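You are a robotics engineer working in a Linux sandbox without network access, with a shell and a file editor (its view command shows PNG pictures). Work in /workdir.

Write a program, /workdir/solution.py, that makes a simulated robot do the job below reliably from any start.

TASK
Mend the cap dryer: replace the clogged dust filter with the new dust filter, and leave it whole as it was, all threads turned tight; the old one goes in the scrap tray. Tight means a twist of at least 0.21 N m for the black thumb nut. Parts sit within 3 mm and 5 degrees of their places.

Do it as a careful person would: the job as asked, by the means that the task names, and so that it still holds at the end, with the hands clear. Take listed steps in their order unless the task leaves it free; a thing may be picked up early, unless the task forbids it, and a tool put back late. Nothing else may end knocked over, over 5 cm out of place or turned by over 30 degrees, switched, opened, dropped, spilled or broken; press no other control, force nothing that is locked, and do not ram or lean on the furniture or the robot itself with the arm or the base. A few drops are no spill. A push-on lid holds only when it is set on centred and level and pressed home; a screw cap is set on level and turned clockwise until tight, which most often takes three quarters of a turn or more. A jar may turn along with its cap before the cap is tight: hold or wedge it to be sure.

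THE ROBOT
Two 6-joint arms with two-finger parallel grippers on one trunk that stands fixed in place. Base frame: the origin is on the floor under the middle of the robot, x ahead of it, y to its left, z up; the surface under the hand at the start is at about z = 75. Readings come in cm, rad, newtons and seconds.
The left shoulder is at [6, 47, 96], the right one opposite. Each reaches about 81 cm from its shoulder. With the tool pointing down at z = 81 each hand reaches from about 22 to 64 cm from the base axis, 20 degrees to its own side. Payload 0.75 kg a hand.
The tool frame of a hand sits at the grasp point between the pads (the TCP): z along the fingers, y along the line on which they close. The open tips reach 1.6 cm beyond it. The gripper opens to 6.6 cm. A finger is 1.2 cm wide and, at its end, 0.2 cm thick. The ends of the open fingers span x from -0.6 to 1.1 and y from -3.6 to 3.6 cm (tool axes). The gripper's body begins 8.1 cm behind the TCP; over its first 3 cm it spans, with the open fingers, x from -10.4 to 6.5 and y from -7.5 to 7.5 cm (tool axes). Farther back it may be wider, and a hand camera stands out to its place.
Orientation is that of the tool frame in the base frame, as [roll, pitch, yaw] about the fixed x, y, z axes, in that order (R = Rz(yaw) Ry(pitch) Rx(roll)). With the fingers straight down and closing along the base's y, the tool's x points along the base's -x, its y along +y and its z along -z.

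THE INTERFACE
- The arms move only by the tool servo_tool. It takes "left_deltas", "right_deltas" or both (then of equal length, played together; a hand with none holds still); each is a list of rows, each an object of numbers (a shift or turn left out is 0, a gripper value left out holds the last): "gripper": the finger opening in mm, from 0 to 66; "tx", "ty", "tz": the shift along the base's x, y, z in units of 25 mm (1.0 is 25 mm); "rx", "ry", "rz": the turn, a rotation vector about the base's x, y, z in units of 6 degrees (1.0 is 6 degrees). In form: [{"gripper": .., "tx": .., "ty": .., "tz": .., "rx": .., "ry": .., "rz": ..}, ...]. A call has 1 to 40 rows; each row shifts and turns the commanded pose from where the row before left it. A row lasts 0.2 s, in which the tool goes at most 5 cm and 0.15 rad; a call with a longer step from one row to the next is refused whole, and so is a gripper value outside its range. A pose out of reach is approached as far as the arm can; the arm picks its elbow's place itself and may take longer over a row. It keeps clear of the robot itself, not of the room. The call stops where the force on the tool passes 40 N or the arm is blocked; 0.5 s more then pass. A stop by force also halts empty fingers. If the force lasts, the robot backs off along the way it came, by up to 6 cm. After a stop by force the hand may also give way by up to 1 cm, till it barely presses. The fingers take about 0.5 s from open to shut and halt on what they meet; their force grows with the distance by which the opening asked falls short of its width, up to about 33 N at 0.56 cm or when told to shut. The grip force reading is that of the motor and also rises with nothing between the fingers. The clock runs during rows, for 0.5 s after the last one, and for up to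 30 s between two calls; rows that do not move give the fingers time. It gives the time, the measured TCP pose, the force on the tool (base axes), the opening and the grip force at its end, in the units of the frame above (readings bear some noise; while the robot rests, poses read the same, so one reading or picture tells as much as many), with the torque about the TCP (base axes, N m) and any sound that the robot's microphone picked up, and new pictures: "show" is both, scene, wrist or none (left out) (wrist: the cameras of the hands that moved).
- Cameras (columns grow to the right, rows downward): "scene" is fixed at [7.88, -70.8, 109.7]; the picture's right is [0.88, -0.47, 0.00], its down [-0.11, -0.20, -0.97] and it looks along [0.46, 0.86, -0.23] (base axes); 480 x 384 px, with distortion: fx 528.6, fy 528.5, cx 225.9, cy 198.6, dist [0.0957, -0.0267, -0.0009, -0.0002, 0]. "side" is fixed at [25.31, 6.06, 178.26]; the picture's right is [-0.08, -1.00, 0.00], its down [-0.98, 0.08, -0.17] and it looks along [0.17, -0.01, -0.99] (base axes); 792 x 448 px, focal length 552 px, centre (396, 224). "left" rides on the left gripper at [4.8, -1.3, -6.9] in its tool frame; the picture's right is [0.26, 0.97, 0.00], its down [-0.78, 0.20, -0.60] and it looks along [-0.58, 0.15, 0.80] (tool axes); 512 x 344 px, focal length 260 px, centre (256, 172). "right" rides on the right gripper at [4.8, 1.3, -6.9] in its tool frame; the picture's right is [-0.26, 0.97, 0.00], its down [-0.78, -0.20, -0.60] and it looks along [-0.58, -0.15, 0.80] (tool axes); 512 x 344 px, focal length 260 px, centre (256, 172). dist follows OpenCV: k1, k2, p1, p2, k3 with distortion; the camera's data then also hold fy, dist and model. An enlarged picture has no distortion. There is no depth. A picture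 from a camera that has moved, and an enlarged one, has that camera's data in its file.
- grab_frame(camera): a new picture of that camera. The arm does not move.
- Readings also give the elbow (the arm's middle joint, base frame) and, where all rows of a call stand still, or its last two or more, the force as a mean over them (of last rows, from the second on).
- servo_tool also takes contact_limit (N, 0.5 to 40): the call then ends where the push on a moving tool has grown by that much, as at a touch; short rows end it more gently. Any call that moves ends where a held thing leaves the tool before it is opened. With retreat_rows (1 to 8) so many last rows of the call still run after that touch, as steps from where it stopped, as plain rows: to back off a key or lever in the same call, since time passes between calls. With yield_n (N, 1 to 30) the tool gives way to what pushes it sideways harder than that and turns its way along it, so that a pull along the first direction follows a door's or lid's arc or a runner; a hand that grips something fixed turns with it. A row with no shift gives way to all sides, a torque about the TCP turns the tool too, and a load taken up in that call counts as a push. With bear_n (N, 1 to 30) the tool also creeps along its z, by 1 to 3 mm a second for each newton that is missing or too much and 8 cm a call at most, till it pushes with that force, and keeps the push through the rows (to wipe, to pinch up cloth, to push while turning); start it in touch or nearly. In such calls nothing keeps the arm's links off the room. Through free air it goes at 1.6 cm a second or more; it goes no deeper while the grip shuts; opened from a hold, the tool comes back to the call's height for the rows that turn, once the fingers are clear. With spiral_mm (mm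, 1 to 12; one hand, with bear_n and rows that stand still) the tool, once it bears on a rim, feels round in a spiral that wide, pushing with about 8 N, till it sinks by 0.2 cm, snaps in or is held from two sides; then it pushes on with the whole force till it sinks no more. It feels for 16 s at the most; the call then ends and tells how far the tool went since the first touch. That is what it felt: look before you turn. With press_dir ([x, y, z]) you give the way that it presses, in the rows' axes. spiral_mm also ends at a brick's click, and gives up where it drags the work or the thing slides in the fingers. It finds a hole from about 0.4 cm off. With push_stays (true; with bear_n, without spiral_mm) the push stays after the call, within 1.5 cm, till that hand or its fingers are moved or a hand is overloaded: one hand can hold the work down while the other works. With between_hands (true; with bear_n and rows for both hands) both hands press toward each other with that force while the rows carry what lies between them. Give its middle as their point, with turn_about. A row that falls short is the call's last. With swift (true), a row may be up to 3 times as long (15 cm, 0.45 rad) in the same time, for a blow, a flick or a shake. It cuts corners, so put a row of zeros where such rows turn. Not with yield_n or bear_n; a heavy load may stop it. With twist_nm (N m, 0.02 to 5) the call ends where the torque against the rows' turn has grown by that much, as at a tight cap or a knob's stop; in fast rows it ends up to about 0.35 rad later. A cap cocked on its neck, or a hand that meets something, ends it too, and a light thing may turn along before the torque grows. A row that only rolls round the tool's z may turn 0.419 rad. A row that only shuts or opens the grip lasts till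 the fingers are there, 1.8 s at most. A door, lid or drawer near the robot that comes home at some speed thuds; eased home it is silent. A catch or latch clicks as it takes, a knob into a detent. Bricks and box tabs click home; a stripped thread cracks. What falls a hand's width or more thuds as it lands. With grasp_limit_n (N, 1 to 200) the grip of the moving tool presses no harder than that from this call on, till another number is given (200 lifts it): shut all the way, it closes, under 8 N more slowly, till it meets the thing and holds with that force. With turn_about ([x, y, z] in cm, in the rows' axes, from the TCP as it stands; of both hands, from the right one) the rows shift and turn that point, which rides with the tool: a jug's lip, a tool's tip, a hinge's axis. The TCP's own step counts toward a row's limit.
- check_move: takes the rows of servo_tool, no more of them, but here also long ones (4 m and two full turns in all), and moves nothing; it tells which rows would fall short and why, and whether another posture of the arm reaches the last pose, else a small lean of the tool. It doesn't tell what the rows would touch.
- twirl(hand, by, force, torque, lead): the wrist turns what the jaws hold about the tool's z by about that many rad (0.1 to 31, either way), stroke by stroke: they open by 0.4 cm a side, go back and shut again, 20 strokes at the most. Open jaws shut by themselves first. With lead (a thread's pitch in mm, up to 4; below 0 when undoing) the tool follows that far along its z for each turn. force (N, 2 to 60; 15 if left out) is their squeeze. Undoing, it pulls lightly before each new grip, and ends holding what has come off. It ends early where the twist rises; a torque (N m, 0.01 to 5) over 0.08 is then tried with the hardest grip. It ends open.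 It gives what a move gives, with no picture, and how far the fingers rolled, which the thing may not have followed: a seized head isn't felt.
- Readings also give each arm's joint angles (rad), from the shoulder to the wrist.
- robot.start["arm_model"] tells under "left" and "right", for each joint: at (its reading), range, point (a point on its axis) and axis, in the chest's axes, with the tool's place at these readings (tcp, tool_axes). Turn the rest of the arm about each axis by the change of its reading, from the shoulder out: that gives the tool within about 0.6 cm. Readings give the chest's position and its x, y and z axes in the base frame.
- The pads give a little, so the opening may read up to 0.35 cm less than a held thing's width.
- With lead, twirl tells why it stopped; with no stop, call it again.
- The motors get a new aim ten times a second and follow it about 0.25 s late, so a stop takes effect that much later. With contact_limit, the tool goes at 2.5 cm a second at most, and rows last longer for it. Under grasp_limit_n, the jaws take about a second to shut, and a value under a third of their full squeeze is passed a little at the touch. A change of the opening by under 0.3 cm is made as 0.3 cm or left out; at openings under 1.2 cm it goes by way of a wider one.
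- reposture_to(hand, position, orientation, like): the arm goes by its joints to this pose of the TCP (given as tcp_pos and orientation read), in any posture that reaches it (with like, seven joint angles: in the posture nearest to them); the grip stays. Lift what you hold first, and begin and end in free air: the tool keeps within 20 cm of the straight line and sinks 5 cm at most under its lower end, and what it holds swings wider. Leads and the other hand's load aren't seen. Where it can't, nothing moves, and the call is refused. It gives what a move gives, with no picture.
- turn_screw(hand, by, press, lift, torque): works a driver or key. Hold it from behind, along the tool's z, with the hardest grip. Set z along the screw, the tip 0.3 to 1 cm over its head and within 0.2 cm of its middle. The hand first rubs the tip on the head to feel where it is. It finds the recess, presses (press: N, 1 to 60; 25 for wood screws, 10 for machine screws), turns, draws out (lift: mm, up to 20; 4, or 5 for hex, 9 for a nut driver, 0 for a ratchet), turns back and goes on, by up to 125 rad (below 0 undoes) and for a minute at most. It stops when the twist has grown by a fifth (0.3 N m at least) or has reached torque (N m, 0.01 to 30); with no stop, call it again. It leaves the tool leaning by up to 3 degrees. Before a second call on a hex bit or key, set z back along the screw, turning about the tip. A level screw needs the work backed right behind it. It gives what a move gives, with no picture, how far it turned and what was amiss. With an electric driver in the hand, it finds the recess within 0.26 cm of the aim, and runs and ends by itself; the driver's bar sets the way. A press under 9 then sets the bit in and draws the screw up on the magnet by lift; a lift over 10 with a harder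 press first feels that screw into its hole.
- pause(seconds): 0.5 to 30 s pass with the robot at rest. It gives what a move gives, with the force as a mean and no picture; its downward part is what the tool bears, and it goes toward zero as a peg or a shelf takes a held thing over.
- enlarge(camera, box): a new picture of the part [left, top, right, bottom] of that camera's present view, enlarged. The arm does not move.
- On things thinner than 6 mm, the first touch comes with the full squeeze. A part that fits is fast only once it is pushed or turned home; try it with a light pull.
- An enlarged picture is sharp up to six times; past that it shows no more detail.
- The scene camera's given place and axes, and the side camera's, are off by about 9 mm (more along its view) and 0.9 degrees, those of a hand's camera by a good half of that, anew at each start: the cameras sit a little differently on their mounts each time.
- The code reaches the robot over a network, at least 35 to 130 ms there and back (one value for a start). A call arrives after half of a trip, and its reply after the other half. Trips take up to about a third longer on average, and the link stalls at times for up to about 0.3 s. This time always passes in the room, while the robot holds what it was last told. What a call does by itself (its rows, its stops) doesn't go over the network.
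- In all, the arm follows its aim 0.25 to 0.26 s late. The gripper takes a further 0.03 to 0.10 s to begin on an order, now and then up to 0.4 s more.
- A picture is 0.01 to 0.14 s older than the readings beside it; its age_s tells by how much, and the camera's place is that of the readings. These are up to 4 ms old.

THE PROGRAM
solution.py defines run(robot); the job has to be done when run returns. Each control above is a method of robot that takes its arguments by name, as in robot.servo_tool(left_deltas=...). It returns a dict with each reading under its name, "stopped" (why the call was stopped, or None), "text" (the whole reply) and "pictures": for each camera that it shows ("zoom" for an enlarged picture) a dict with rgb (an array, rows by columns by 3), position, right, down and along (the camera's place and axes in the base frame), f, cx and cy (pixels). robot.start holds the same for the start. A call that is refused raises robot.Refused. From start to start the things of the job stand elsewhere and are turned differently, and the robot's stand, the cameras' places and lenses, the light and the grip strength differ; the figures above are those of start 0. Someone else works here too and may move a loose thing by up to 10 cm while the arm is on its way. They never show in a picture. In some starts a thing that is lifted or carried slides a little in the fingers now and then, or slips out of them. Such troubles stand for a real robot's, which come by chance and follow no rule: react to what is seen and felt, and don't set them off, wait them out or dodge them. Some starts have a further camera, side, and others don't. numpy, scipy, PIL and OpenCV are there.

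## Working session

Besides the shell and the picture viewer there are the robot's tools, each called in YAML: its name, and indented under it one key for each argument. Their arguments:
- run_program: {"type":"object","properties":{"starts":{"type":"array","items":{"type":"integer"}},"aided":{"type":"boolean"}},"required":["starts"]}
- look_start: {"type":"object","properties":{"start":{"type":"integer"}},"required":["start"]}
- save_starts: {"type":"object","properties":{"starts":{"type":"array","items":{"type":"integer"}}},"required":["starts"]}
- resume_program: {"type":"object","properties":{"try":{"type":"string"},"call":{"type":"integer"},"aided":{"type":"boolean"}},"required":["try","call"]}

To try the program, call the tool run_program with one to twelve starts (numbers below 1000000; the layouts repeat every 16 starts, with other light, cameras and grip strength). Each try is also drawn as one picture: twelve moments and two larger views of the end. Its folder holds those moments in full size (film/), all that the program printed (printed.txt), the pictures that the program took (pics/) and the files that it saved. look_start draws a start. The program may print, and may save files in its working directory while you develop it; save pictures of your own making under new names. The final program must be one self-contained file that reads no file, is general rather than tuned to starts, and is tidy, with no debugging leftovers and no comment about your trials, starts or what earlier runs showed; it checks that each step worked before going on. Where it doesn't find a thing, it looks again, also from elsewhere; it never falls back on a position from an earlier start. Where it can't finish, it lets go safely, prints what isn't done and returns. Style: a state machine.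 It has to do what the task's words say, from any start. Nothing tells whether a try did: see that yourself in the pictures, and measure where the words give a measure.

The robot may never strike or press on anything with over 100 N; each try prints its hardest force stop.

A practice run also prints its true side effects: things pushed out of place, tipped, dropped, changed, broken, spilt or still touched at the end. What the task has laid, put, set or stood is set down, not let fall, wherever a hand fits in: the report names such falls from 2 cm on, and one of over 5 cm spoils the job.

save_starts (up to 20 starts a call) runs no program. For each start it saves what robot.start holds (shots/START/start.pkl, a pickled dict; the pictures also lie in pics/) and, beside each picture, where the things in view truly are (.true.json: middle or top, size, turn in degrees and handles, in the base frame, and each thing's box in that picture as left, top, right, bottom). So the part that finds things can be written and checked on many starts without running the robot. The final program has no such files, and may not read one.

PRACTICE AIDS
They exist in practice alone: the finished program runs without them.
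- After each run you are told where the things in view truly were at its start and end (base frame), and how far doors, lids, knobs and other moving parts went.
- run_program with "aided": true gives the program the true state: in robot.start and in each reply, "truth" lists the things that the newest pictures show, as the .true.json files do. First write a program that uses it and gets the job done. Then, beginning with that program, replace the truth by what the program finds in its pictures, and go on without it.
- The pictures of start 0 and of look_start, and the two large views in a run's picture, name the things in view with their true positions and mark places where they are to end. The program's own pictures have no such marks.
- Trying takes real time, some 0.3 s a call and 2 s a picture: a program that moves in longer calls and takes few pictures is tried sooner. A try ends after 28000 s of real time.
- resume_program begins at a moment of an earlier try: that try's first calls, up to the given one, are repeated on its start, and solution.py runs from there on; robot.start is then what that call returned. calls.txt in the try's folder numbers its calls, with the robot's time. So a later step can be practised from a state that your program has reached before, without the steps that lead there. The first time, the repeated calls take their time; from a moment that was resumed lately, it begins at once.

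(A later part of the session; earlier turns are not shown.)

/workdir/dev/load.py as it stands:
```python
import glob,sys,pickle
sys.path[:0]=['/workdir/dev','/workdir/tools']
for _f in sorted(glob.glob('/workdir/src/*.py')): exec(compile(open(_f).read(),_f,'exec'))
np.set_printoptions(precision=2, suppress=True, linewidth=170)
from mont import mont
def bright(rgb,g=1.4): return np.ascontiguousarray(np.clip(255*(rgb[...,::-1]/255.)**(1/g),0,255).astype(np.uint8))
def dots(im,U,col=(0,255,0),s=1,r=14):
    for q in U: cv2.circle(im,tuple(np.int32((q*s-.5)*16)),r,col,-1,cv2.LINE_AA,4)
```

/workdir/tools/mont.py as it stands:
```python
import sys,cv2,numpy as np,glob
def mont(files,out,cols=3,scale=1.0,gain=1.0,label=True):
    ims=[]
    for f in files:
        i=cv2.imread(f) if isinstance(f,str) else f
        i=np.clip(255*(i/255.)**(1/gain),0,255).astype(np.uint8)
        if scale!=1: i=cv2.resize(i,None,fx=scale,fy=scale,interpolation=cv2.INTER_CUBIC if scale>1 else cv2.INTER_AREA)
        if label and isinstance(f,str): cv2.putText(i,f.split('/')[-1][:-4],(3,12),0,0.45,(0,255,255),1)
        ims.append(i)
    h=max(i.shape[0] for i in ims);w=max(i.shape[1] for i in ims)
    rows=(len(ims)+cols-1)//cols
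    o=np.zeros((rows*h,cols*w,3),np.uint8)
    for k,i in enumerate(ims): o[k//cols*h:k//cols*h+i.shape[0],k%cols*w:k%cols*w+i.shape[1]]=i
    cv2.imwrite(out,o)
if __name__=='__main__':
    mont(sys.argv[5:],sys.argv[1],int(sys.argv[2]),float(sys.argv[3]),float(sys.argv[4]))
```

```bash
cd /workdir; cat src/i_plan.py
```

```text
# ---------------------------------------------------------------- planning

HEADINGS = around(24)
LEANS = np.radians(np.arange(-35, 36, 5))
STROKE_HEIGHT = 1.0   # of the pads above a nut's foot
NUT_GAPE = 3.8


def skin_of(part):
    return np.vstack([solid.skin() for solid in part.hull])


class Planner:
    """Chooses postures, grasps, places and routes by their cost; what can't be done costs infinitely much."""

    def __init__(self, bench):
        self.bench = bench

    def arm_room(self, arm, q, **leaving_out):
        """The least distance of the gripper's body, wrist and forearm from anything, for each posture."""
        _, elbow, wrist, tool = arm.chain.frames(q)
        limbs = np.concatenate([apply(wrist, np.outer((0, 3, 6), UP)),
                                apply(elbow, np.outer((0, 7, 14, 20, 25), UP))], axis=-2)
        return np.minimum(self.bench.room_at(apply(tool, arm.body), **leaving_out).min(axis=-1),
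                          self.bench.room_at(limbs, **leaving_out).min(axis=-1) - 4.0)

    def pose_cost(self, arm, tools, opening, **leaving_out):
        """The cost of standing at each of the tool poses."""
        q = arm.chain.solve(tools)
        cost = arm.chain.strain(q)
        open_to = np.isfinite(cost)
        if open_to.any():
            body = self.arm_room(arm, q[open_to], **leaving_out)
            fingers = self.bench.room_at(apply(tools[open_to], finger_points(opening)), **leaving_out).min(axis=-1)
            cost[open_to] += np.where((body > 0.45) & (fingers > 0.12), 2 * np.maximum(1.5 - body, 0) ** 2, np.inf)
        return cost

    def place_cost(self, arm, part, poses, holds, site):
        """The cost of lifting the part from poses, or lowering it to them; holds are its poses in the tool frame."""
        tools = poses @ inv(holds)
        lift = self.bench.lift_from(part, poses.reshape(-1, 4, 4)[0], site)
        return np.maximum(*(self.pose_cost(arm, shift(z=z) @ tools, part.gape, but=part, tray=site is not Site.TRAY)
                            for z in (0.0, lift)))

    def blur(self, arm, part, tool, hold):
        """How badly a picture from this pose would show the held part's place over the dryer."""
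        camera, held = arm.camera_at(tool, part.width), Placed(part.solids, tool @ hold)
        solids, others = self.bench.dryer_model(but=part)
        bars = [Placed(part.hull, held.T)] + [other for other in others if other.solids is not part.solids]
        prior = spread_of(0.4, 0.4, 0.2, 0.01, 0.01, 0.04)
        dryer = camera.expected_spread(Placed(solids, self.bench.dryer), prior, bars)
        own = camera.expected_spread(held, prior)
        return tuple(math.sqrt(s[0, 0] + s[1, 1] + (0 if part.round and s is own else STUD_X ** 2 * s[5, 5]))
                     for s in (dryer, own))

    def with_sight(self, arm, part, cost, poses, holds):
        """The costs with that of the view added, for the cheapest of the ways to hold the part over its seat."""
        poses, holds = (np.broadcast_to(T, cost.shape + (4, 4)).reshape(-1, 4, 4) for T in (poses, holds))
        total, lift = np.full(cost.size, np.inf), shift(z=part.clear - part.seat[2, 3])
        for k in np.argsort(cost, axis=None)[:120]:
            if cost.flat[k] < total.min() + (0 if part.round else 3):
                dryer, own = self.blur(arm, part, lift @ poses[k] @ inv(holds[k]), holds[k])
                total[k] = cost.flat[k] + min(4 * dryer, 1.0) + 10 * own
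        return total.reshape(cost.shape)

    def grasps(self, arm, part, site):
        """The ways for the arm to take the part to the site, as (cost, hold), the cheapest first."""
        holds = inv(shift(z=part.grip) @ pointing_down(HEADINGS[:, None], LEANS) @ shift(*-PADS))
        here = self.bench.pose_of(part)
        fits = Placed(part.hull, np.eye(4)).distance(apply(inv(holds), arm.body)).min(axis=-1) > 0.5
        cost = np.where(fits, 4 * LEANS ** 2, np.inf) + self.place_cost(arm, part, here, holds, part.site)
        if site is not Site.BOARD:
            there = self.place_cost(arm, part, self.goal(part, site), holds, site)
            cost = cost + np.minimum(there, there.min(axis=0) + (part.yaw_cost if site is Site.DRYER else 0))
        if not part.round:
            cost = self.with_sight(arm, part, cost, self.goal(part, Site.DRYER), holds)
        cost, holds = cost.ravel(), holds.reshape(-1, 4, 4)
        return [(cost[k], holds[k]) for k in np.argsort(cost)[:12] if np.isfinite(cost[k])]

    def goal(self, part, site):
        return self.bench.dryer @ part.seat if site is Site.DRYER else self.bench.tray @ shift(z=TRAY_FLOOR)

    def places(self, part, site, taker):
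        """The poses that the part may take at the site, with their costs."""
        if site is Site.BOARD:
            return self.free_spots(part, taker)
        turned = part.yaw_cost if site is Site.DRYER else 0.0
        return self.goal(part, site) @ spin("z", HEADINGS), np.where(HEADINGS == 0, 0.0, turned)

    def placing(self, arm, part, hold, site, poses, cost):
        """The cost and the pose of the best of these places for the held part."""
        rough = cost + arm.chain.strain(arm.chain.solve(poses @ inv(hold)))
        likely = np.argsort(rough)[:400]
        poses, cost = poses[likely], cost[likely] + self.place_cost(arm, part, poses[likely], hold, site)
        if site is Site.DRYER:
            cost = self.with_sight(arm, part, cost, poses, hold)
        return cost.min(), poses[cost.argmin()]

    def free_spots(self, part, taker):
        """Poses on the board where the part may wait till the taker fetches it, with their costs."""
        bench, skin = self.bench, skin_of(part)
        x, y = grid(span(-16, 16, 1.5), span(-30.5, 30.5, 1.5)).T
        spots = shift(*apply(bench.board, np.c_[x, y, 0 * x]).T[:2], BOARD_TOP)
        poses = spots[:, None] @ spin("z", HEADINGS)
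        points = apply(poses[:, :1 if part.round else None], skin[skin[:, 2] == skin[:, 2].min()] * (1, 1, 0) + 0.4 * UP)
        room = np.minimum.reduce([thing.distance(points).min(axis=-1) for thing in bench.obstacles(but=part)])
        centre = np.minimum.reduce([thing.distance(spots[:, :3, 3] + 0.4 * UP) for thing in bench.obstacles(but=part)])
        margin = bench.margin_at(points).min(axis=-1)
        free = (room > 1.5) & (margin > 1.0) & (centre[:, None] > max(skin[:, 1].max() + 1.5, 4.5))
        cost = np.where(free, 0.15 * np.maximum(4.5 - room, 0) ** 2 + 0.2 * np.maximum(2.5 - margin, 0) ** 2, np.inf)
        if part.top > 9:
            for T in (bench.dryer, bench.tray, bench.pose_of(bench.fresh)):
                cost += 0.03 * np.maximum(17 - np.linalg.norm(spots[:, :2, 3] - T[:2, 3], axis=-1), 0)[:, None] ** 2
        away = taker.chain.shoulder - spots[:, :3, 3]
        leans = LEANS[LEANS >= 0]
        tools = shift(z=part.grip + 3) @ spots[:, None] @ pointing_down(np.arctan2(away[:, 1:2], away[:, :1]), leans)
        reach = (taker.chain.strain(taker.chain.solve(tools @ shift(*-PADS))) + 4 * leans ** 2).min(axis=1)
        cost = cost + (reach + 0.015 * np.linalg.norm(spots[:, :3, 3] - bench.dryer[:3, 3], axis=-1))[:, None]
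        return poses.reshape(-1, 4, 4), np.broadcast_to(cost, poses.shape[:2]).ravel()

    def transfer(self, arms, part, site, busy):
        """The arm, hold, site and taker for the part's next move; by way of the board if no arm does it alone."""
        ways = [(site, None)] + [(Site.BOARD, taker) for taker in self.takers(arms, part, site)]
        for target, taker in ways:
            best = (np.inf,)
            for arm in sorted(arms, key=lambda arm: arm is not busy):
                grasps = self.grasps(arm, part, target)
                places = self.places(part, target, taker or arm) if grasps else None
                for cost, hold in grasps:
                    cost += 0.5 * (arm is not busy)
                    if cost + places[1].min() + 0.5 < best[0]:
                        cost += self.placing(arm, part, hold, target, *places)[0]
                        best = (cost, arm, hold) if cost < best[0] else best
            if np.isfinite(best[0]):
                return best[1], best[2], target, taker or best[1]
        raise Trouble("no arm can move the %s" % part.name)

    def takers(self, arms, part, site):
        """The arms that could put the part at the site, the handiest first."""
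        if site is Site.BOARD:
            return []
        holds = inv(shift(z=part.grip) @ pointing_down(HEADINGS[:, None], LEANS) @ shift(*-PADS))
        costs = {arm: (self.place_cost(arm, part, self.goal(part, site), holds, site) + 4 * LEANS ** 2).min()
                 for arm in arms}
        return sorted((arm for arm in arms if np.isfinite(costs[arm])), key=costs.get)

    def strokes(self, arms, nut, busy):
        """The arm, the tool's pose in the dryer's frame at mid-stroke, and the sweep, for turning the nut."""
        rolls, leans = around(60), np.radians([0, 4, 8, 11, 14, 17, 20])
        tools = (shift(nut.seat[0, 3], 0, nut.tight_z + STROKE_HEIGHT) @ pointing_down(around(16)[:, None], leans)
                 )[:, :, None] @ spin("z", rolls) @ shift(z=-PADS[2])
        best = (np.inf,)
        for arm in arms:
            cost = self.pose_cost(arm, self.bench.dryer @ tools, NUT_GAPE, but=nut)
            cost = np.maximum(cost, arm.chain.strain(arm.chain.solve(shift(z=1.0) @ self.bench.dryer @ tools)))
            cost += 30 * tools[..., 2, 1] ** 2 + 25 * leans[:, None] ** 2 + 0.5 * (arm is not busy)
            above = np.maximum(*(self.pose_cost(arm, shift(z=z) @ self.bench.dryer @ tools[:, :, ::2], NUT_GAPE)
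                                 for z in (1.5, 3.0))).repeat(2, axis=-1)
            worst = cost
            for half in range(1, 8):
                worst = np.maximum.reduce([worst, np.roll(cost, half, axis=-1), np.roll(cost, -half, axis=-1)])
                total = worst + 0.3 * above + 7.0 / half
                if half > 1 and total.min() < best[0]:
                    best = (total.min(), arm, tools.reshape(-1, 4, 4)[total.argmin()], 2 * rolls[half])
        if not np.isfinite(best[0]):
            raise Trouble("no arm can turn the %s" % nut.name)
        return best[1:]

    def peek(self, arm, part, hold, seat):
        """A pose near the seat from which the dryer shows well beside the held part."""
        over = shift(z=part.clear - part.seat[2, 3]) @ seat @ inv(hold)
        moves = [(0.0, 0.0, 0.0)] + [(r * math.cos(a), r * math.sin(a), z) for a in around(8)
                                     for r, z in ((3.5, 1.0), (7.0, 1.0), (11.0, 1.0))]
        tools = shift(*np.transpose(moves)) @ over
        cost = self.pose_cost(arm, tools, part.width) + 0.04 * np.linalg.norm(moves, axis=1)
        cost[1:][self.bench.room_at(apply(tools[1:] @ hold, skin_of(part))).min(axis=-1) < 1.4] = np.inf
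        for k in np.flatnonzero(np.isfinite(cost)):
            cost[k] += 10 * self.blur(arm, part, tools[k], hold)[0]
        return tools[cost.argmin()]

    def viewpoint(self, arm, point, height, used=()):
        """A pose from which the camera looks down on the point from that height, unlike the poses used so far."""
        tools = pointing_down(HEADINGS[:, None], LEANS).reshape(-1, 4, 4)
        rays = tools[:, :3, :3] @ arm.camera_at(np.eye(4), WIDE_OPEN).rays((256, 135))
        eyes = point + rays * (height / np.minimum(rays[:, 2:], -0.2))
        tools[:, :3, 3] = eyes - tools[:, :3, :3] @ arm.mount[:3, 3]
        cost = self.pose_cost(arm, tools, WIDE_OPEN) + 8 * (1 + unit(rays)[:, 2])
        cost += 0.15 * np.abs(arm.chain.solve(tools) - arm.posture)[:, 5]
        cost[self.bench.room_at(apply(tools, PADS)) < 4.0] = np.inf
        for T in used:
            cost += 2 * np.exp(-wrap(yaw_of(tools) - yaw_of(T)) ** 2)
        if not np.isfinite(cost.min()):
            raise Trouble("the %s hand can't get a view" % arm.name)
        return tools[cost.argmin()]

    def raised(self, arm, T, z):
        """Poses within reach with the pads at that height: one that leans further than T, one drawn inwards."""
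        chain, T = arm.chain, shift(z=z - apply(T, PADS)[2]) @ T
        inward = unit((chain.shoulder - T[:3, 3]) * (1, 1, 0))
        steps, turn = np.arange(25)[:, None], np.cross(UP, inward)
        leaning = np.array([nudged(T, np.r_[0, 0, 0, 0.03 * k * turn]) for k in steps])
        drawn = shift(*(0.7 * steps * inward).T) @ T
        return [poses[(chain.strain(chain.solve(poses)) + 0.1 * steps[:, 0]).argmin()] for poses in (leaning, drawn)]

    def above(self, arm, T, rise, opening):
        """The tool so far above T, or as near to that as the arm can stand."""
        tools = np.array([shift(z=rise) @ T] + self.raised(arm, T, apply(T, PADS)[2] + rise))
        return tools[(self.pose_cost(arm, tools, opening) + (0.0, 0.7, 1.5)).argmin()]

    def route(self, arm, goal, opening, part=None, hold=None):
        """Tool poses that lead to the goal well clear of everything, no higher than need be."""
        points = finger_points(opening)
        if part:
            points = np.vstack([points, apply(hold, skin_of(part))])
        start = arm.T
        low, high = sorted(apply(T, PADS)[2] for T in (start, goal))
        ways = [[goal]]
        for z in [low, high] + list(np.arange(high + 2, max(high + 5, BOARD_TOP + 36), 2.0)):
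            for A, B in zip(self.raised(arm, start, max(z, apply(start, PADS)[2])),
                            self.raised(arm, goal, max(z, apply(goal, PADS)[2]))):
                ways.append([T for T, end in ((A, start), (B, goal)) if norm(twist_between(T, end)) > 0.3] + [goal])
        best = (np.inf,)
        for way in ways:
            q = arm.chain.solve(np.array([start] + way))
            tools = np.concatenate([arm.chain.path(a, b, 1.0) for a, b in zip(q, q[1:])])
            q = arm.chain.solve(tools)
            room = np.minimum(self.arm_room(arm, q), self.bench.room_at(apply(tools, points)).min(axis=-1))
            strain = np.minimum(arm.chain.strain(q), 30)
            length = np.linalg.norm(np.diff(tools[:, :3, 3], axis=0), axis=1).sum()
            cost = 0.04 * length + 0.2 * len(way) + 0.3 * (np.maximum(2.5 - room, 0) ** 2).sum() + 0.02 * strain.sum()
            if room.min() > min(0.5, room[0] - 0.2, room[-1] - 0.2) and cost < best[0]:
                best = (cost, way)
        if not np.isfinite(best[0]):
            raise Trouble("the %s hand finds no clear way" % arm.name)
        return best[1]
```

```bash
cd /workdir; cat src/j_job.py
```

```text
# ---------------------------------------------------------------- the job

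TIGHT = 0.21        # N m, as the task asks
TIGHT_AIM = 0.32
ALL_TURNS = around(36)[:18]   # the base, the hood and the tray look the same turned half round
LOOKOUTS = ((40, 16), (45, -8), (34, 26), (48, -18), (48, 12), (32, 0))


class State(enum.Enum):
    """Each state is run by the method of Job with its name, which gives the next state."""

    (SURVEY, CHOOSE, UNSCREW, PLAN, APPROACH, GRASP, LIFT, CARRY, SET_DOWN, SEAT, RELEASE, SCREW, TIGHTEN,
     RECOVER, SEARCH, GIVE_UP, FINISH, END) = range(18)


def teal_spots(view):
    """Pixels in the middle of the view's teal patches, the largest first."""
    mask = ((view.tones[..., 1] < -2.0) & (view.tones[..., 2] < -0.8)).astype(np.uint8)
    _, _, stats, middles = cv2.connectedComponentsWithStats(mask)
    areas = stats[1:, cv2.CC_STAT_AREA]
    return [middles[1 + k] + 0.5 for k in np.argsort(-areas)[:4] if areas[k] > 60]


def redness(view, tones):
    return np.where((tones[:, 1] > 2.0) & (tones[:, 2] > 0.9), 1.0, -1.0)


def levelled(T, z=BOARD_TOP):
    return upright(T[0, 3], T[1, 3], z, yaw_of(T))


class Job:
    def __init__(self, robot):
        self.robot, self.arms = robot, [Arm(robot, "left"), Arm(robot, "right")]
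        self.belief = Belief(self.arms)
        self.bench = bench = Bench(self.belief)
        self.planner = Planner(bench)
        outer = [bench.cage, *bench.nuts, bench.hood, bench.guard, bench.charcoal]
        self.steps = ([(part, Site.BOARD) for part in outer] + [(bench.clogged, Site.TRAY)]
                      + [(part, Site.DRYER) for part in [bench.fresh] + outer[::-1]])
        self.state, self.troubles, self.last_trouble = State.SURVEY, 0, ""
        self.arm = self.hold = self.site = self.taker = self.target = self.stroke = None

    def run(self):
        while self.state is not State.END:
            try:
                self.state = getattr(self, self.state.name.lower())()
            except (Trouble, self.robot.Refused) as trouble:
                self.troubles, self.last_trouble = self.troubles + 1, str(trouble)
                self.state = State.RECOVER if self.troubles < 9 else State.GIVE_UP

    @property
    def part(self):
        return self.steps[0][0]

    # ------------------------------------------------------------ moving about

    def travel(self, goal, opening=None):
        arm, holding = self.arm, self.steps and self.part.site is Site.HAND
        load = (self.part, self.hold) if holding else ()
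        for T in self.planner.route(arm, goal, max(arm.opening, opening or 0), *load):
            arm.go(T, 2.0 if holding else 3.0, opening)

    def rest(self):
        self.travel(shift(28, 42 * self.arm.side, BOARD_TOP + 34) @ pointing_down(math.pi, 0.1))

    def use(self, arm):
        if self.arm not in (None, arm):
            self.rest()
        self.arm = arm

    def look_from_above(self, point, height, used):
        used.append(self.planner.viewpoint(self.arm, np.array([point[0], point[1], BOARD_TOP]), height, used))
        self.travel(used[-1], WIDE_OPEN)
        if not self.arm.calibrated:
            self.arm.calibrate()
        return self.arm.look()

    # ------------------------------------------------------------ seeing

    def sight_dryer(self, view, radius=0.0, turns=(0.0,), but=None):
        solids, others = self.bench.dryer_model(but)
        if self.part.site is Site.HAND:
            others.append(Placed(self.part.solids, self.arm.T @ self.hold))
        return self.belief.sight(self.arm, view, solids, others, radius, turns)

    def find_dryer(self, view):
        """Find the dryer for the first time, by the teal knob of its cage."""
        bench, fits = self.bench, []
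        solids = [BASE] + [Placed(part.solids, part.seat) for part in (bench.cage, bench.hood, *bench.nuts)]
        knob = bench.cage.seat[2, 3] + bench.cage.top - 0.5
        for pixel in teal_spots(view):
            guess = shift(*view.on_level(pixel, BOARD_TOP + knob)[:2], BOARD_TOP)
            spread = self.belief.spread_at(self.arm, guess[:3, 3]) + spread_of(0.6, 0.6, 0.2, 0.01, 0.01, 0.05)
            for start in scan(view, [BASE], guess, 3.5, ALL_TURNS, keep=3):
                start = nudged(start, np.r_[0, 0, 0, np.cross(UP, twist_between(start, guess)[:3]) / knob])
                near = locate(view, solids, start, 0.2 * spread)[0]
                fits.append(fit_edges(view, solids, near.T, guess @ spin("z", yaw_of(near.T)), spread))
        best = max(fits, key=lambda fit: fit.merit, default=None)
        if best and best.holds(0.5, 120):
            self.belief.dryer = levelled(best.T)
            if not self.belief.take_in(self.arm, view, solids, (), best.T):
                self.belief.dryer = None

    def find_loose(self, view, part, guess, radius):
        """The fit of a part that stands within radius of guess, or None."""
        bench = self.bench
        spread = spread_of(0.5, 0.5, 0.35, 0.03, 0.03, 0.1)
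        turns = (0.0,) if part.round else wrap(ALL_TURNS, math.pi)
        for fit in locate(view, part.solids, guess, spread, bench.screens(part), radius, turns):
            room = min(thing.distance(fit.T[:3, 3] + 0.3 * UP) for thing in bench.obstacles(part, tray=False))
            if fit.holds(0.55, 20) and room > 0.8 * part.hull[0].radius:
                return fit
        return None

    def find_tray(self, views, guess, radius):
        others = [Placed(part.hull, self.bench.pose_of(part)) for part in self.bench.standing()]
        if self.part.site is Site.HAND:
            others.append(Placed(self.part.hull, self.arm.T @ self.hold))
        tray, cover = find_patch(views, redness, TRAY[0].half[:2], levelled(guess, BOARD_TOP + 2), radius,
                                 wrap(ALL_TURNS[:9], math.pi / 2), others)
        if cover > 0.25:
            self.bench.tray = levelled(tray)
        return cover > 0.25

    def find_board(self, views):
        """The board is the patch that has the colour round the dryer's foot."""
        things = [Placed([BASE], self.bench.dryer), Placed(Cage.hull, self.bench.pose_of(self.bench.cage))]
        ring = apply(self.bench.dryer, np.c_[13 * np.cos(around(90)), 9 * np.sin(around(90)), np.zeros(90)])
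        colours = {view: np.median(view.sample(view.project(ring[view.shows(ring, things)])[0][None])[0], axis=0)
                   for view in views if view.shows(ring, things).sum() > 10}

        def likeness(view, tones):
            return np.where(np.linalg.norm((tones - colours[view])[:, 1:], axis=1) < 0.6, 1.0, -1.0)

        board, cover = find_patch(colours, likeness, BOARD_HALF, shift(42, 5, BOARD_TOP), 18.0,
                                  span(-0.12, 0.12, 0.02), things)
        return board if cover > 0.45 else None

    def sits_right(self, view, part):
        """Whether the view shows the part on its seat."""
        seat = self.bench.dryer @ part.seat
        spread = spread_of(0.3, 0.3, 0.3, 0.04, 0.04, 0.05)
        fit = locate(view, part.solids, seat, spread, self.bench.screens(part), 0.8)[0]
        off = twist_between(seat, fit.T)
        return fit.holds(0.45, 15) and norm(off[:3]) < 0.35 and norm(off[3:5]) < 0.08

    def observe(self, radius):
        """Look at the part where it lies. Gives how far it is from where it was thought to be."""
        part, before, view = self.part, self.bench.pose_of(self.part), self.arm.look()
        if part.site is Site.DRYER:
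            found = self.sight_dryer(view, radius)
        else:
            found = self.find_loose(view, part, levelled(before) if part.site is Site.BOARD else before, radius)
            part.pose = found.T if found else before
        if not found:
            raise Trouble("the %s isn't where it was" % part.name)
        moved = twist_between(before, self.bench.pose_of(part))
        return norm(moved[:3]) + 8 * abs(moved[5])

    def inspect_hold(self):
        """Look at how the part sits in the fingers, and give the view."""
        arm, part, view = self.arm, self.part, self.arm.look()
        if abs(arm.opening - part.width) > 0.45:
            raise Trouble("the %s isn't in the fingers" % part.name)
        held, across = arm.T @ self.hold, arm.T[:3, 1]
        swing = np.r_[np.cross(across, held[:3, 3] - apply(arm.T, PADS)), across]
        spread = spread_of(0.25, 0.25, 0.25, 0.02, 0.02, 0.06) + np.outer(swing, swing) * 0.12 ** 2
        best = locate(view, part.solids, held, spread, radius=0.8)[0]
        for angle in (0.15, -0.15, 0.3, -0.3, 0.5, -0.5):
            if best.share < 0.6:
                swung = arm.T @ shift(*PADS) @ spin("y", angle) @ shift(*-PADS) @ self.hold
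                best = max(best, locate(view, part.solids, swung, spread, radius=0.8)[0], key=lambda fit: fit.merit)
        if not best.holds(0.4, 15):
            raise Trouble("the %s can't be made out in the fingers" % part.name)
        self.hold = inv(arm.T) @ best.T
        return view

    # ------------------------------------------------------------ states: taking stock

    def survey(self):
        bench, views, used = self.bench, {arm: [] for arm in self.arms}, {arm: [] for arm in self.arms}
        for self.arm in self.arms:
            self.arm.go(self.planner.raised(self.arm, self.arm.T, BOARD_TOP + 30)[1], 2.0)
        for k, point in enumerate(LOOKOUTS):
            self.use(self.arms[k % 2])
            for _ in range(2):
                aim = point if bench.dryer is None or views[self.arm] else bench.dryer[:2, 3]
                view = self.look_from_above(aim, 38.0, used[self.arm])
                if bench.dryer is None:
                    self.find_dryer(view)
                if bench.dryer is not None and self.sight_dryer(view, 3.0):
                    views[self.arm].append(view)
            if all(views[arm] and arm.calibrated for arm in self.arms) and self.take_stock(sum(views.values(), [])):
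                return State.CHOOSE
        self.last_trouble = "the dryer, the new filter or the tray can't be found"
        return State.GIVE_UP

    def take_stock(self, views):
        bench, board = self.bench, self.find_board(views)
        if board is None or not self.find_tray(views, board, 34.0):
            return False
        fits = [self.find_loose(view, bench.fresh, board, 32.0) for view in views]
        fits = [fit for fit in fits if fit and fit.holds(0.65, 40)]
        if fits:
            bench.fresh.pose = max(fits, key=lambda fit: fit.merit).T
            bench.board, bench.fresh.site = board, Site.BOARD
        return bool(fits)

    def choose(self):
        part, site = self.steps[0]
        on_stud = isinstance(part, Nut) and part.site is Site.DRYER
        if part.site is site and (not on_stud or part.tight):
            self.steps, self.troubles = self.steps[1:], 0
            return State.CHOOSE if self.steps else State.FINISH
        if on_stud and site is Site.DRYER:
            return State.SCREW
        return State.UNSCREW if on_stud and part.threaded else State.PLAN

    # ------------------------------------------------------------ states: moving a part

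    def plan(self):
        arm, self.hold, self.site, self.taker = self.planner.transfer(self.arms, *self.steps[0], self.arm)
        self.use(arm)
        return State.APPROACH

    def grasp_pose(self, rise=0.0):
        return shift(z=rise) @ self.bench.pose_of(self.part) @ inv(self.hold)

    def approach(self):
        part, arm = self.part, self.arm
        over = part.top - part.grip + 1.5
        self.travel(self.planner.above(arm, self.grasp_pose(), over + 3.0, part.gape), part.gape)
        if self.observe(3.5) > 2.0:
            return State.PLAN
        arm.go(self.planner.above(arm, self.grasp_pose(), over, part.gape), 1.0)
        return State.GRASP if self.observe(2.0) < 1.0 else State.PLAN

    def grasp(self):
        part, arm, bench = self.part, self.arm, self.bench
        arm.align(self.grasp_pose(part.top - part.grip + 1.0), 0.25, 2)
        arm.creep(self.grasp_pose(0.2))
        if self.observe(1.0) > 0.6:
            raise Trouble("the %s has moved" % part.name)
        arm.align(self.grasp_pose(), 0.1, 3)
        before = arm.T
        arm.grip(0.0)
        if abs(arm.opening - part.width) > 0.35:
            raise Trouble("the fingers missed the %s" % part.name)
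        self.hold = inv(before) @ bench.pose_of(part)
        return State.LIFT

    def lift(self):
        part, arm, bench = self.part, self.arm, self.bench
        start, site, part.pose = arm.T, part.site, bench.pose_of(part)
        part.site = Site.HAND
        for rise in (0.6, 1.4, bench.lift_from(part, part.pose, site)):
            arm.go(shift(z=rise) @ start, 0.5)
            if rise < 2 and arm.miss(shift(z=rise) @ start)[2] > 0.35:
                arm.go(start, 0.5, urge=0.0)
                part.site = site
                if isinstance(part, Nut) and site is Site.DRYER:
                    part.threaded = True
                raise Trouble("the %s doesn't come off" % part.name)
        if site is Site.DRYER:
            self.belief.loosen(0.15, 0.015)
        self.inspect_hold()
        return State.CARRY

    def carry(self):
        part, arm, planner = self.part, self.arm, self.planner
        cost, self.target = planner.placing(arm, part, self.hold, self.site, *planner.places(part, self.site, self.taker))
        if not np.isfinite(cost):
            if self.site is Site.BOARD:
                raise Trouble("there is no place for the %s" % part.name)
            self.site = Site.BOARD
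            return State.CARRY
        if self.site is Site.DRYER:
            self.travel(planner.peek(arm, part, self.hold, self.target))
            self.target = inv(self.bench.dryer) @ self.target
            return State.SEAT
        self.travel(shift(z=self.bench.lift_from(part, self.target, self.site)) @ self.target @ inv(self.hold))
        return State.SET_DOWN

    def set_down(self):
        part, arm, bench = self.part, self.arm, self.bench
        view = self.inspect_hold()
        if self.site is Site.TRAY:
            if not self.find_tray([view], bench.tray, 3.0):
                raise Trouble("the tray isn't where it was")
            self.target = upright(*self.planner.goal(part, Site.TRAY)[:3, 3], yaw_of(self.target))
            arm.go(shift(z=3.5) @ self.target @ inv(self.hold), 1.0)
        arm.creep(shift(z=0.8) @ self.target @ inv(self.hold))
        arm.press_down(2.0)
        if (arm.T @ self.hold)[2, 3] > self.target[2, 3] + 0.9:
            raise Trouble("something is under the %s" % part.name)
        return State.RELEASE

    def seat(self):
        part, arm, bench = self.part, self.arm, self.bench

        def at(height):
            return bench.dryer @ shift(z=height - part.seat[2, 3]) @ self.target @ inv(self.hold)

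        def seated():
            return (inv(bench.dryer) @ arm.T @ self.hold)[2, 3] < part.seat[2, 3] + 0.3

        if not self.sight_dryer(self.inspect_hold(), 2.5):
            raise Trouble("the dryer can't be made out")
        arm.go(at(part.clear), 1.0)
        arm.align(at(part.clear), 0.15, 2)
        arm.creep(at(part.entry + 0.7))
        self.sight_dryer(self.inspect_hold())
        arm.align(at(part.entry + 0.3), 0.06)
        if not isinstance(part, Nut):
            arm.press_down(3.0)
        if not seated():
            arm.press_down(4.0, spiral_mm=4)
        self.belief.loosen(0.1, 0.01)
        if not seated():
            raise Trouble("the %s doesn't find its seat" % part.name)
        return State.RELEASE

    def let_go(self):
        arm, part = self.arm, self.part
        arm.grip(part.gape)
        arm.creep(shift(z=part.top - part.grip + 1.0) @ arm.T)

    def release(self):
        part, arm = self.part, self.arm
        part.site, part.pose = self.site, arm.T @ self.hold
        self.let_go()
        arm.go(self.planner.above(arm, arm.T, 2.0, part.gape), 1.5)
        if part.site is Site.DRYER:
            view = arm.look()
            if not (self.sight_dryer(view, 1.5) and self.sits_right(view, part)):
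                raise Trouble("the %s doesn't sit right" % part.name)
        else:
            self.observe(1.5)
        return State.CHOOSE

    # ------------------------------------------------------------ states: the nuts

    def stroke_pose(self, height, roll=0.0):
        """The tool round the nut with its foot at that height."""
        return self.bench.dryer @ shift(z=height - Nut.tight_z) @ self.stroke @ spin("z", roll)

    def straddle(self):
        """Bring the open fingers round the nut. Gives the sweep of a stroke."""
        nut = self.part
        arm, self.stroke, sweep = self.planner.strokes(self.arms, nut, self.arm)
        self.use(arm)
        height = nut.seat[2, 3]
        self.travel(self.planner.above(arm, self.stroke_pose(height), 4.0, NUT_GAPE), NUT_GAPE)
        self.observe(3.0)
        arm.go(self.planner.above(arm, self.stroke_pose(height), 1.8, NUT_GAPE), 1.0)
        self.observe(1.0)
        arm.align(self.stroke_pose(height + 1.3), 0.2, 2)
        arm.creep(self.stroke_pose(height + 0.2))
        arm.align(self.stroke_pose(height), 0.1, 3)
        return sweep

    def wind(self, turns, sweep, force, heights, **options):
        """Stroke the nut round by so many turns, following it between two heights. Gives why that stopped."""
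        batches = math.ceil(2 * math.pi * turns / abs(3 * sweep))
        for height in np.linspace(*heights, batches):
            self.arm.go(self.stroke_pose(height, -sweep / 2), 0.5, urge=0.3)
            stopped = self.arm.strokes(3, sweep, NUT_GAPE, force, **options)
            if stopped:
                self.arm.grip(NUT_GAPE)
                return stopped
        return None

    def wrench(self, way, limit):
        """Grip the nut hard and turn it in small steps up to the limit. Gives the highest twist and the last."""
        arm, nut = self.arm, self.part
        arm.align(self.stroke_pose(nut.tight_z, -0.35 * way) @ shift(x=-PADS[0]), 0.1, 3)
        arm.play([arm.roll(0.06 * way)] * 2)
        friction, twists = max(way * arm.twist, 0.03), [0.0]
        arm.grip(0.0)
        width = arm.opening
        while len(twists) < 10 and twists[-1] < limit and arm.opening > width - 0.15:
            if arm.play([arm.roll(0.05 * way)]):
                break
            twists.append(way * arm.twist - friction)
        arm.grip(NUT_GAPE)
        return max(twists), twists[-1]

    def unscrew(self):
        nut = self.part
        sweep = self.straddle()
        if nut.tight or self.troubles > 1:
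            if not any(self.wrench(-1, math.inf)[1] < 0.08 for _ in range(4)):
                raise Trouble("the %s doesn't come loose" % nut.name)
        turns = 1.3 * nut.thread_turns if nut.tight else 2.5
        nut.tight = False
        for heights in ((nut.seat[2, 3], nut.loose_z - 0.2), (nut.loose_z - 0.2, nut.loose_z)):
            self.wind(turns / 2, -sweep, 8.0, heights)
        nut.threaded = False
        nut.lies_at(nut.loose_z)
        self.leave_nut()
        return State.CHOOSE

    def leave_nut(self):
        self.belief.loosen(0.3, 0.025)
        self.arm.go(self.stroke_pose(self.part.seat[2, 3]), 0.5)
        self.arm.creep(self.stroke_pose(self.part.seat[2, 3] + 1.5))

    def screw(self):
        nut = self.part
        sweep = self.straddle()
        if not nut.threaded:
            self.wind(1.0, min(sweep, 0.8), 8.0, (nut.loose_z, nut.loose_z - 0.1))
            self.wind(nut.thread_turns - 1.5, sweep, 8.0, (nut.loose_z - 0.1, nut.tight_z + 0.1))
            nut.threaded = True
            nut.lies_at(nut.tight_z)
        self.wind(4.0, sweep, 16.0, (nut.tight_z, nut.tight_z), twist_nm=0.1)
        return State.TIGHTEN

    def tighten(self):
        nut, best = self.part, 0.0
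        for _ in range(5):
            self.belief.loosen(0.2, 0.02)
            self.arm.go(self.stroke_pose(nut.tight_z + 0.2), 0.5)
            self.observe(1.0)
            twist = self.wrench(1, TIGHT_AIM)[0]
            best = max(best, twist)
            if twist >= TIGHT_AIM - 0.03 or twist < 0.1:
                break
        self.leave_nut()
        if best < TIGHT + 0.03:
            raise Trouble("the %s isn't tight yet" % nut.name)
        view = self.arm.look()
        if not (self.sight_dryer(view, 1.5) and self.sits_right(view, nut)):
            raise Trouble("the %s binds before it is down" % nut.name)
        nut.tight = True
        return State.CHOOSE

    # ------------------------------------------------------------ states: when something has gone wrong

    def recover(self):
        part, arm, bench = self.part, self.arm, self.bench
        if bench.board is None:
            return State.SURVEY
        if part.site is Site.HAND:
            part.pose = arm.T @ self.hold
            if abs(arm.opening - part.width) < 0.45:
                over_dryer = norm((part.pose - bench.dryer @ part.seat)[:2, 3]) < 1.5
                rise = bench.lift_from(part, part.pose, Site.DRYER) if over_dryer else 1.5
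                arm.creep(shift(z=min(rise, max(1.0, BOARD_TOP + part.clear - part.pose[2, 3]))) @ arm.T)
                if self.troubles % 3 == 0:
                    self.site = Site.BOARD
                self.inspect_hold()
                return State.CARRY
            part.site = Site.ASTRAY
        arm.grip(max(arm.opening, part.gape))
        arm.move(self.planner.above(arm, arm.T, part.top - part.grip + 2.0, part.gape), 0.5, contact_limit=20)
        return State.SEARCH

    def search(self):
        part, bench, used = self.part, self.bench, []
        last = bench.pose_of(part)
        for height, radius in ((24.0, 11.0), (30.0, 14.0), (36.0, 22.0), (38.0, 30.0)):
            view = self.look_from_above(last[:2, 3], max(height, last[2, 3] - BOARD_TOP + part.top + 14), used)
            seen = self.sight_dryer(view, 11.0, wrap(ALL_TURNS, math.pi), but=part)
            if seen and part.site in (Site.DRYER, Site.ASTRAY) and self.sits_right(view, part):
                part.site = Site.DRYER
                return State.CHOOSE
            fit = self.find_loose(view, part, levelled(last), radius)
            if fit:
                part.pose = fit.T
                in_tray = Placed(TRAY, bench.tray).distance(part.pose[:3, 3] + UP) < 0
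                part.site = Site.TRAY if in_tray else Site.BOARD
                return State.CHOOSE
        self.last_trouble = "the %s can't be found" % part.name
        return State.GIVE_UP

    def give_up(self):
        left = ["%s to the %s" % (part.name, site.name.lower()) for part, site in self.steps]
        print("Stopped, because %s. Not done: %s." % (self.last_trouble, "; ".join(left)))
        try:
            if self.part.site is Site.HAND:
                self.site, self.taker = Site.BOARD, self.arm
                self.carry()
                self.arm.creep(shift(z=0.8) @ self.target @ inv(self.hold))
        except (Trouble, self.robot.Refused):
            pass
        try:
            if self.part.site is Site.HAND:
                for _ in range(3):
                    self.arm.press_down(2.0)
                self.part.site, self.part.pose = Site.ASTRAY, self.arm.T @ self.hold
            self.let_go()
            self.rest()
        except (Trouble, self.robot.Refused):
            pass
        return State.END

    def finish(self):
        print("The new dust filter is in, the dryer is whole with both nuts tight, and the old filter is in the tray.")
        try:
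            self.rest()
        except (Trouble, self.robot.Refused):
            pass
        return State.END


def run(robot):
    Job(robot).run()
```

```bash
cd /workdir; cat dev/harness.py tools/build.py dev/off.py dev/plan_test.py; ls dev tools runs
```

```text
# ======================= development harness =======================
import sys, pickle, time, io, os, traceback
np.set_printoptions(precision=2, suppress=True, linewidth=200)
RESUME = None; STOP = None; PATCH = None; HOOK = None
_G = globals()
class _P(pickle.Pickler):
    def persistent_id(s, o):
        if isinstance(o, _Rec): return 'robot'
        if isinstance(o, enum.Enum): return ('enum', type(o).__name__, o.name)
        if isinstance(o, type) and _G.get(o.__name__) is o: return ('class', o.__name__)
class _U(pickle.Unpickler):
    def persistent_load(s, k): return s.robot if k == 'robot' else _G[k[1]][k[2]] if k[0] == 'enum' else _G[k[1]]
def dump(o, path):
    with open(path, 'wb') as f: _P(f).dump(o)
def load(path, robot=None):
    u = _U(open(path, 'rb')); u.robot = robot; return u.load()
class _Rec:
    def __init__(s, robot):
        s.r, s.start, s.Refused, s.n, s.t, s.truth, s.calls = robot, robot.start, robot.Refused, 0, 0.0, {}, open('rows.txt', 'w', buffering=1); s.take(robot.start)
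    def take(s, r):
        seen = {}
        for t in r.get('truth', []): seen.setdefault(t['name'], []).append(t)
        s.truth.update(seen); s.t = r.get('t', s.t); s.last = r
    def __getattr__(s, name):
        def f(**kw):
            r = getattr(s.r, name)(**kw); s.n += 1; s.take(r)
            for side in ('left', 'right'):
                if side + '_deltas' in kw:
                    rows = kw[side + '_deltas']; tot = np.sum([[x[k] for k in ('tx', 'ty', 'tz', 'rx', 'ry', 'rz')] for x in rows], axis=0) * ([2.5] * 3 + [6] * 3)
                    print(s.n, '%.1f' % s.t, side[0], len(rows), tot, rows[-1].get('gripper', ''), {k: v for k, v in kw.items() if 'deltas' not in k} or '', '|', r[side + '_tcp_pos'], 'F', r[side + '_contact_force'], 'M', r[side + '_moment'], 'w', r[side + '_gripper_width'], 'q', r[side + '_joint angles'], r['stopped'] or '', file=s.calls)
            extra = [l for l in r['text'].split('\n') if 'sound' in l.lower()]
            if r['stopped'] or extra: print('    ! call', s.n, r['stopped'], extra)
            if 'bear_n' in kw: print('    bear', kw['bear_n'], kw.get('spiral_mm'), r['text'].split('\n')[0][:260])
            return r
        return f
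def fmt(e): return '%s %s' % (np.round(e[:3], 2), np.round(np.degrees(e[3:]), 1))
def bright(rgb, g=1.4): return np.ascontiguousarray(np.clip(255 * (rgb[..., ::-1] / 255.) ** (1 / g), 0, 255).astype(np.uint8))
def overlay(view, things, text=''):
    s = 1.5; im = cv2.resize(bright(view.rgb, 1.5), None, fx=s, fy=s, interpolation=cv2.INTER_CUBIC)
    for k, t in enumerate(things):
        rows = view.outline(t, things[:k] + things[k + 1:])
        for q in view.project(rows[::2, :3])[0]: cv2.circle(im, tuple(np.int32((q * s - .5) * 16)), 14, [(0, 255, 0), (0, 0, 255), (255, 0, 255), (0, 255, 255)][k % 4], -1, cv2.LINE_AA, 4)
    cv2.putText(im, text, (5, 505), 0, .7, (0, 255, 255), 2); return im
def scene_things(job):
    b = job.bench; things = []
    if b.dryer is not None: things.append(Placed([BASE], b.dryer))
    if job.steps and job.part.site is Site.HAND: things.append(Placed(job.part.solids, job.arm.T @ job.hold))
    if b.dryer is not None: things += [Placed(p.solids, b.pose_of(p)) for p in b.standing()]
    if b.tray is not None: things.append(Placed(TRAY, b.tray))
    return things
def _instrument(job, rec):
    pend = []
    def flush():
        while pend:
            n, v, tag = pend.pop()
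            cv2.imwrite('o%04d.jpg' % n, overlay(v, scene_things(job), '%d %s' % (n, tag)), [1, 85])
    look, play = Arm.look, Arm.play
    def look2(a):
        v = look(a); pend.append((rec.n, v, job.state.name)); dump((v, job), 'v%04d.pkl' % rec.n) if KEEP_VIEWS else None; return v
    def play2(a, *args, **kw): flush(); return play(a, *args, **kw)
    Arm.look, Arm.play = look2, play2
    loc, take, last = locate, Belief.take_in, {}
    fe = fit_edges
    def fe2(*a, **k): last['fit'] = f = fe(*a, **k); return f
    def loc2(views, solids, guess, *a, **k):
        t = time.process_time(); fits = loc(views, solids, guess, *a, **k); f = fits[0]
        if sys._getframe(1).f_code.co_name != 'sight':
            print('    %d %s %.2f/%d' % (rec.n, sys._getframe(1).f_code.co_name, f.share, f.count), fmt(twist_between(guess, f.T)), 'at', f.T[:3, 3], 'tilt %.1f' % np.degrees(tilt_of(f.T)), '%.1fs' % (time.process_time() - t))
        return fits
    def take2(b, arm, *a):
        D, T = b.dryer, arm.T; ok = take(b, arm, *a); f = last['fit']
        print('    %d sight %s %.2f/%d' % (rec.n, 'ok' if ok else 'FAILED', f.share, f.count), 'tool rel', fmt(twist_between(inv(D) @ T, inv(b.dryer) @ arm.T)), 'dryer', b.dryer[:3, 3], '%.1f' % np.degrees(yaw_of(b.dryer)), 'off', np.degrees(arm.offsets).round(1)); return ok
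    _G['fit_edges'], _G['locate'], Belief.take_in = fe2, loc2, take2
    fm = fit_mount
    def fm2(shots, nominal):
        f = fm(shots, nominal); print('    mount %.2f' % f.share, fmt(twist_between(nominal, f.T))); return f
    _G['fit_mount'] = fm2
    pd = Arm.press_down
    def pd2(a, *args, **kw):
        T, t = a.T, rec.t; pd(a, *args, **kw); H = a.T @ job.hold
        print('    pressed', fmt(twist_between(T, a.T)), 'part in dryer', (inv(job.bench.dryer) @ H)[:3, 3], 'F', a.force, '%.1fs' % (rec.t - t))
    Arm.press_down = pd2
    wr = Job.wrench
    def wr2(j, *a):
        r = wr(j, *a); print('    wrench', a, np.array(r)); return r
    Job.wrench = wr2
    st = Planner.strokes
    def st2(p, *a):
        r = st(p, *a); print('    strokes', r[0].name, 'lean %.0f sweep %.2f' % (np.degrees(np.arccos(-r[1][2, 2])), r[2])); return r
    Planner.strokes = st2
    def wrapped(state):
        f = getattr(Job, state.name.lower())
        def g(j):
            if sys._getframe(1).f_code.co_name != 'run': return f(j)
            flush(); dump(j, 's%04d.pkl' % rec.n) if not os.path.exists('s%04d.pkl' % rec.n) else None
            info = ''
            if state is State.APPROACH: info = '%s -> %s lean %.0f' % (j.arm.name, j.site.name, np.degrees(np.arccos(-j.hold[2, 2])))
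            if state is State.RECOVER or state is State.GIVE_UP: info = '!!!!!! ' + j.last_trouble
            if state is State.CHOOSE and j.steps:
                nm = j.part.name.replace('new ', '').replace('first', 'black').replace('second', 'black')
                info = [(t['centre'], t['yaw'], t['tilt']) for k in (nm, 'dryer base') for t in rec.truth.get(k, [])] or ''
            print('%d t=%.0f real=%.0f %s %s' % (rec.n, rec.t, time.time() - rec.t0, state.name, j.part.name if j.steps else ''), info)
            if HOOK: HOOK(j, rec)
            if STOP and STOP(j): return State.END
            return f(j)
        setattr(Job, state.name.lower(), g)
    for state in State:
        if state is not State.END: wrapped(state)
    return flush
KEEP_VIEWS = True
def run(robot):
    out = sys.stdout; sys.stdout = open('log.txt', 'w', buffering=1); rec = _Rec(robot); rec.t0 = time.time()
    try:
        if RESUME:
            job = load(RESUME, rec); rec.n = int(RESUME[-8:-4])
            for a in job.arms: a.take_readings(robot.start) if a.name + '_tcp_pos' in robot.start else None
        else: job = Job(rec)
        flush = _instrument(job, rec)
        if PATCH: PATCH(job, rec)
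        job.run(); flush()
    except Exception: traceback.print_exc(file=sys.stdout)
    sys.stdout = out
    lines = open('log.txt').read().split('\n')
    print('\n'.join([l[:200] for l in lines if '!!!' in l or 'wrench (1' in l][:30] + [l[:300] for l in lines[-3:]]))
import glob,sys
def source(): return '\n\n'.join(open(f).read() for f in sorted(glob.glob('/workdir/src/*.py')))
if __name__=='__main__':
    s=source()
    for extra in sys.argv[1:]:
        s+='\n\n'+(open(extra).read() if extra.endswith('.py') else extra+'\n')
    open('/workdir/solution.py','w').write(s); compile(s,'solution.py','exec'); print(len(s.split('\n')),'lines')
import sys,glob,json
sys.path[:0]=['/workdir/tools']
import build
exec(compile(build.source()+'\n'+open('/workdir/dev/harness.py').read(),'all','exec'))
from mont import mont
def truth(n):
    seen={}
    for f in glob.glob(f'/workdir/shots/{n%16}/pics/*.true.json'):
        for t in json.load(open(f))['things']: seen[t['name']]=t
    def P(name,dy=0): return upright(*seen[name]['centre'][:2],BOARD_TOP,np.radians(seen[name]['yaw']+dy))
    return dict(dryer=P('dryer base'),board=P('cap dryer board',90),tray=P('scrap tray'),fresh=P('dust filter'))
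def views(run): return [(int(f[-8:-4]),)+load(f) for f in sorted(glob.glob(f'/workdir/runs/{run}/v*.pkl'))]
def fresh_view(v):
    w=View(dict(rgb=v.rgb,f=v.f,cx=v.centre[0],cy=v.centre[1]),v.T,v.screens); return w
exec(open('/workdir/dev/load.py').read())
import json,time,types
def truth(n):
    seen={}
    for f in glob.glob(f'/workdir/shots/{n}/pics/*.true.json'):
        for t in json.load(open(f))['things']: seen[t['name']]=t
    return seen
def setup(n):
    start=pickle.load(open(f'/workdir/shots/{n}/start.pkl','rb')); robot=types.SimpleNamespace(start=start)
    arms=[Arm(robot,'left'),Arm(robot,'right')]; B=Belief(arms); bench=Bench(B); t=truth(n)
    def P(name,dy=0): return upright(*t[name]['centre'][:2],BOARD_TOP,np.radians(t[name]['yaw']+dy))
    B.dryer=P('dryer base'); bench.board=P('cap dryer board',90); bench.tray=P('scrap tray'); bench.fresh.pose=P('dust filter'); bench.fresh.site=Site.BOARD
    return arms,bench,Planner(bench)
def lean(T): return np.degrees(np.arccos(-T[2,2]))
def jump(arm,T): arm.q=arm.chain.solve(T)
def draw(bench,name):
    im=np.full((500,800,3),255,np.uint8)
    def px(p): return np.int32(np.c_[400-8*p[:,1],650-8*p[:,0]])
    for sol,T in [([Box(*BOARD_HALF,-.8,0)],bench.board),(TRAY,bench.tray),([BASE],bench.dryer)]+[(p.hull,bench.pose_of(p)) for p in bench.standing()]:
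        for s in sol:
            for u in px(apply(T,s.skin())): cv2.circle(im,tuple(map(int,u)),1,(0,0,0),-1)
    cv2.putText(im,name,(10,30),0,1,(0,0,255),2); cv2.imwrite(f'/workdir/v/plan_{name}.png',im)
def test(n,verbose=True):
    arms,b,pl=setup(n); busy=None; out=[]
    for a in arms: jump(a,shift(28,42*a.side,110)@pointing_down(np.pi,0))
    steps=[(b.cage,Site.BOARD),(b.nuts[0],Site.BOARD),(b.nuts[1],Site.BOARD),(b.hood,Site.BOARD),(b.guard,Site.BOARD),(b.charcoal,Site.BOARD),(b.clogged,Site.TRAY)]+[(p,Site.DRYER) for p in (b.fresh,b.charcoal,b.guard,b.hood,*b.nuts,b.cage)]
    def strokes(part):
        arm,T,sweep=pl.strokes(arms,part,busy); T=b.dryer@T; q=arm.chain.solve(T)
        w=pl.route(arm,pl.above(arm,T,3,3.8),3.8); jump(arm,pl.above(arm,T,3,3.8))
        print('   strokes',arm.name,'lean %.0f side %.0f sweep %.2f strain %.2f room %.2f way %d'%(lean(T),np.degrees(np.arcsin(T[2,1])),sweep,arm.chain.strain(q),pl.arm_room(arm,q),len(w)),q); return arm
    for part,site in steps:
        if isinstance(part,Nut) and site is Site.BOARD: busy=strokes(part); part.lies_at(6.6)
        while True:
            t0=time.time()
            arm,hold,target,taker=pl.transfer(arms,part,site,busy); busy=arm
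            T=b.pose_of(part)@inv(hold); rise=part.clear-part.seat[2,3] if part.site is Site.DRYER else 2.5
            w0=pl.route(arm,pl.above(arm,T,part.top-part.grip+4.5,part.gape),part.gape); jump(arm,shift(z=rise)@T); s0=arm.chain.strain(arm.q); r0=pl.arm_room(arm,arm.chain.solve(T),but=part)
            part.site=Site.HAND
            c,P=pl.placing(arm,part,hold,target,*pl.places(part,target,taker)); G=P@inv(hold); extra=''
            if target is Site.DRYER:
                pk=pl.peek(arm,part,hold,P); over=shift(z=part.clear-part.seat[2,3])@G
                extra='peek %s blur %s over %s'%((pk-over)[:3,3],np.array(pl.blur(arm,part,pk,hold)),np.array(pl.blur(arm,part,over,hold)))
            else: pk=over=shift(z=4 if target is Site.TRAY else 2.5)@G
            w1=pl.route(arm,pk,part.width,part,hold); jump(arm,over)
            print(' %-19s %-5s -> %-5s lean %2.0f strain %.1f %.1f room %.1f %.1f cost %.1f at %s ways %d %d top %.0f %.1fs %s'%(part.name,arm.name,target.name,lean(T),s0,arm.chain.strain(arm.q),r0,pl.arm_room(arm,arm.chain.solve(G)),c,P[:2,3].round(0),len(w0),len(w1),max((W@hold)[2,3] for W in w1)-BOARD_TOP,time.time()-t0,extra))
            part.site=target; part.pose=P
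            if target is site: break
        if isinstance(part,Nut) and site is Site.DRYER: busy=strokes(part); part.lies_at(6.0)
        if part is b.clogged: draw(b,str(n))
if __name__=='__main__':
    for n in map(int,sys.argv[1:]):
        print('LAYOUT',n)
        try: test(n)
        except Trouble as e: print('  !!!!',e)
dev:
__pycache__
err0.py
exp1.py
fing0.py
geo0.py
harness.py
hdr.py
lib0.py
load.py
off.py
parfit.py
plan_test.py
rec.py
t1.py
t2.py

runs:
002_start6
003_start7
004_start7
005_start0
006_start7
007_start15
007_start4
007_start8
008_start8
009_start4
010_start4
011_start4
012_start4
013_start4
014_start4
015_start4
016_start4
017_start4
018_start4
019_start4
020_start4
021_start4
022_start4
023_start4
024_start4
025_start4
026_start4
027_start0
027_start13
027_start3
027_start4

tools:
__pycache__
build.py
joints.py
mont.py
plot.py
summ.py
trace.py
```

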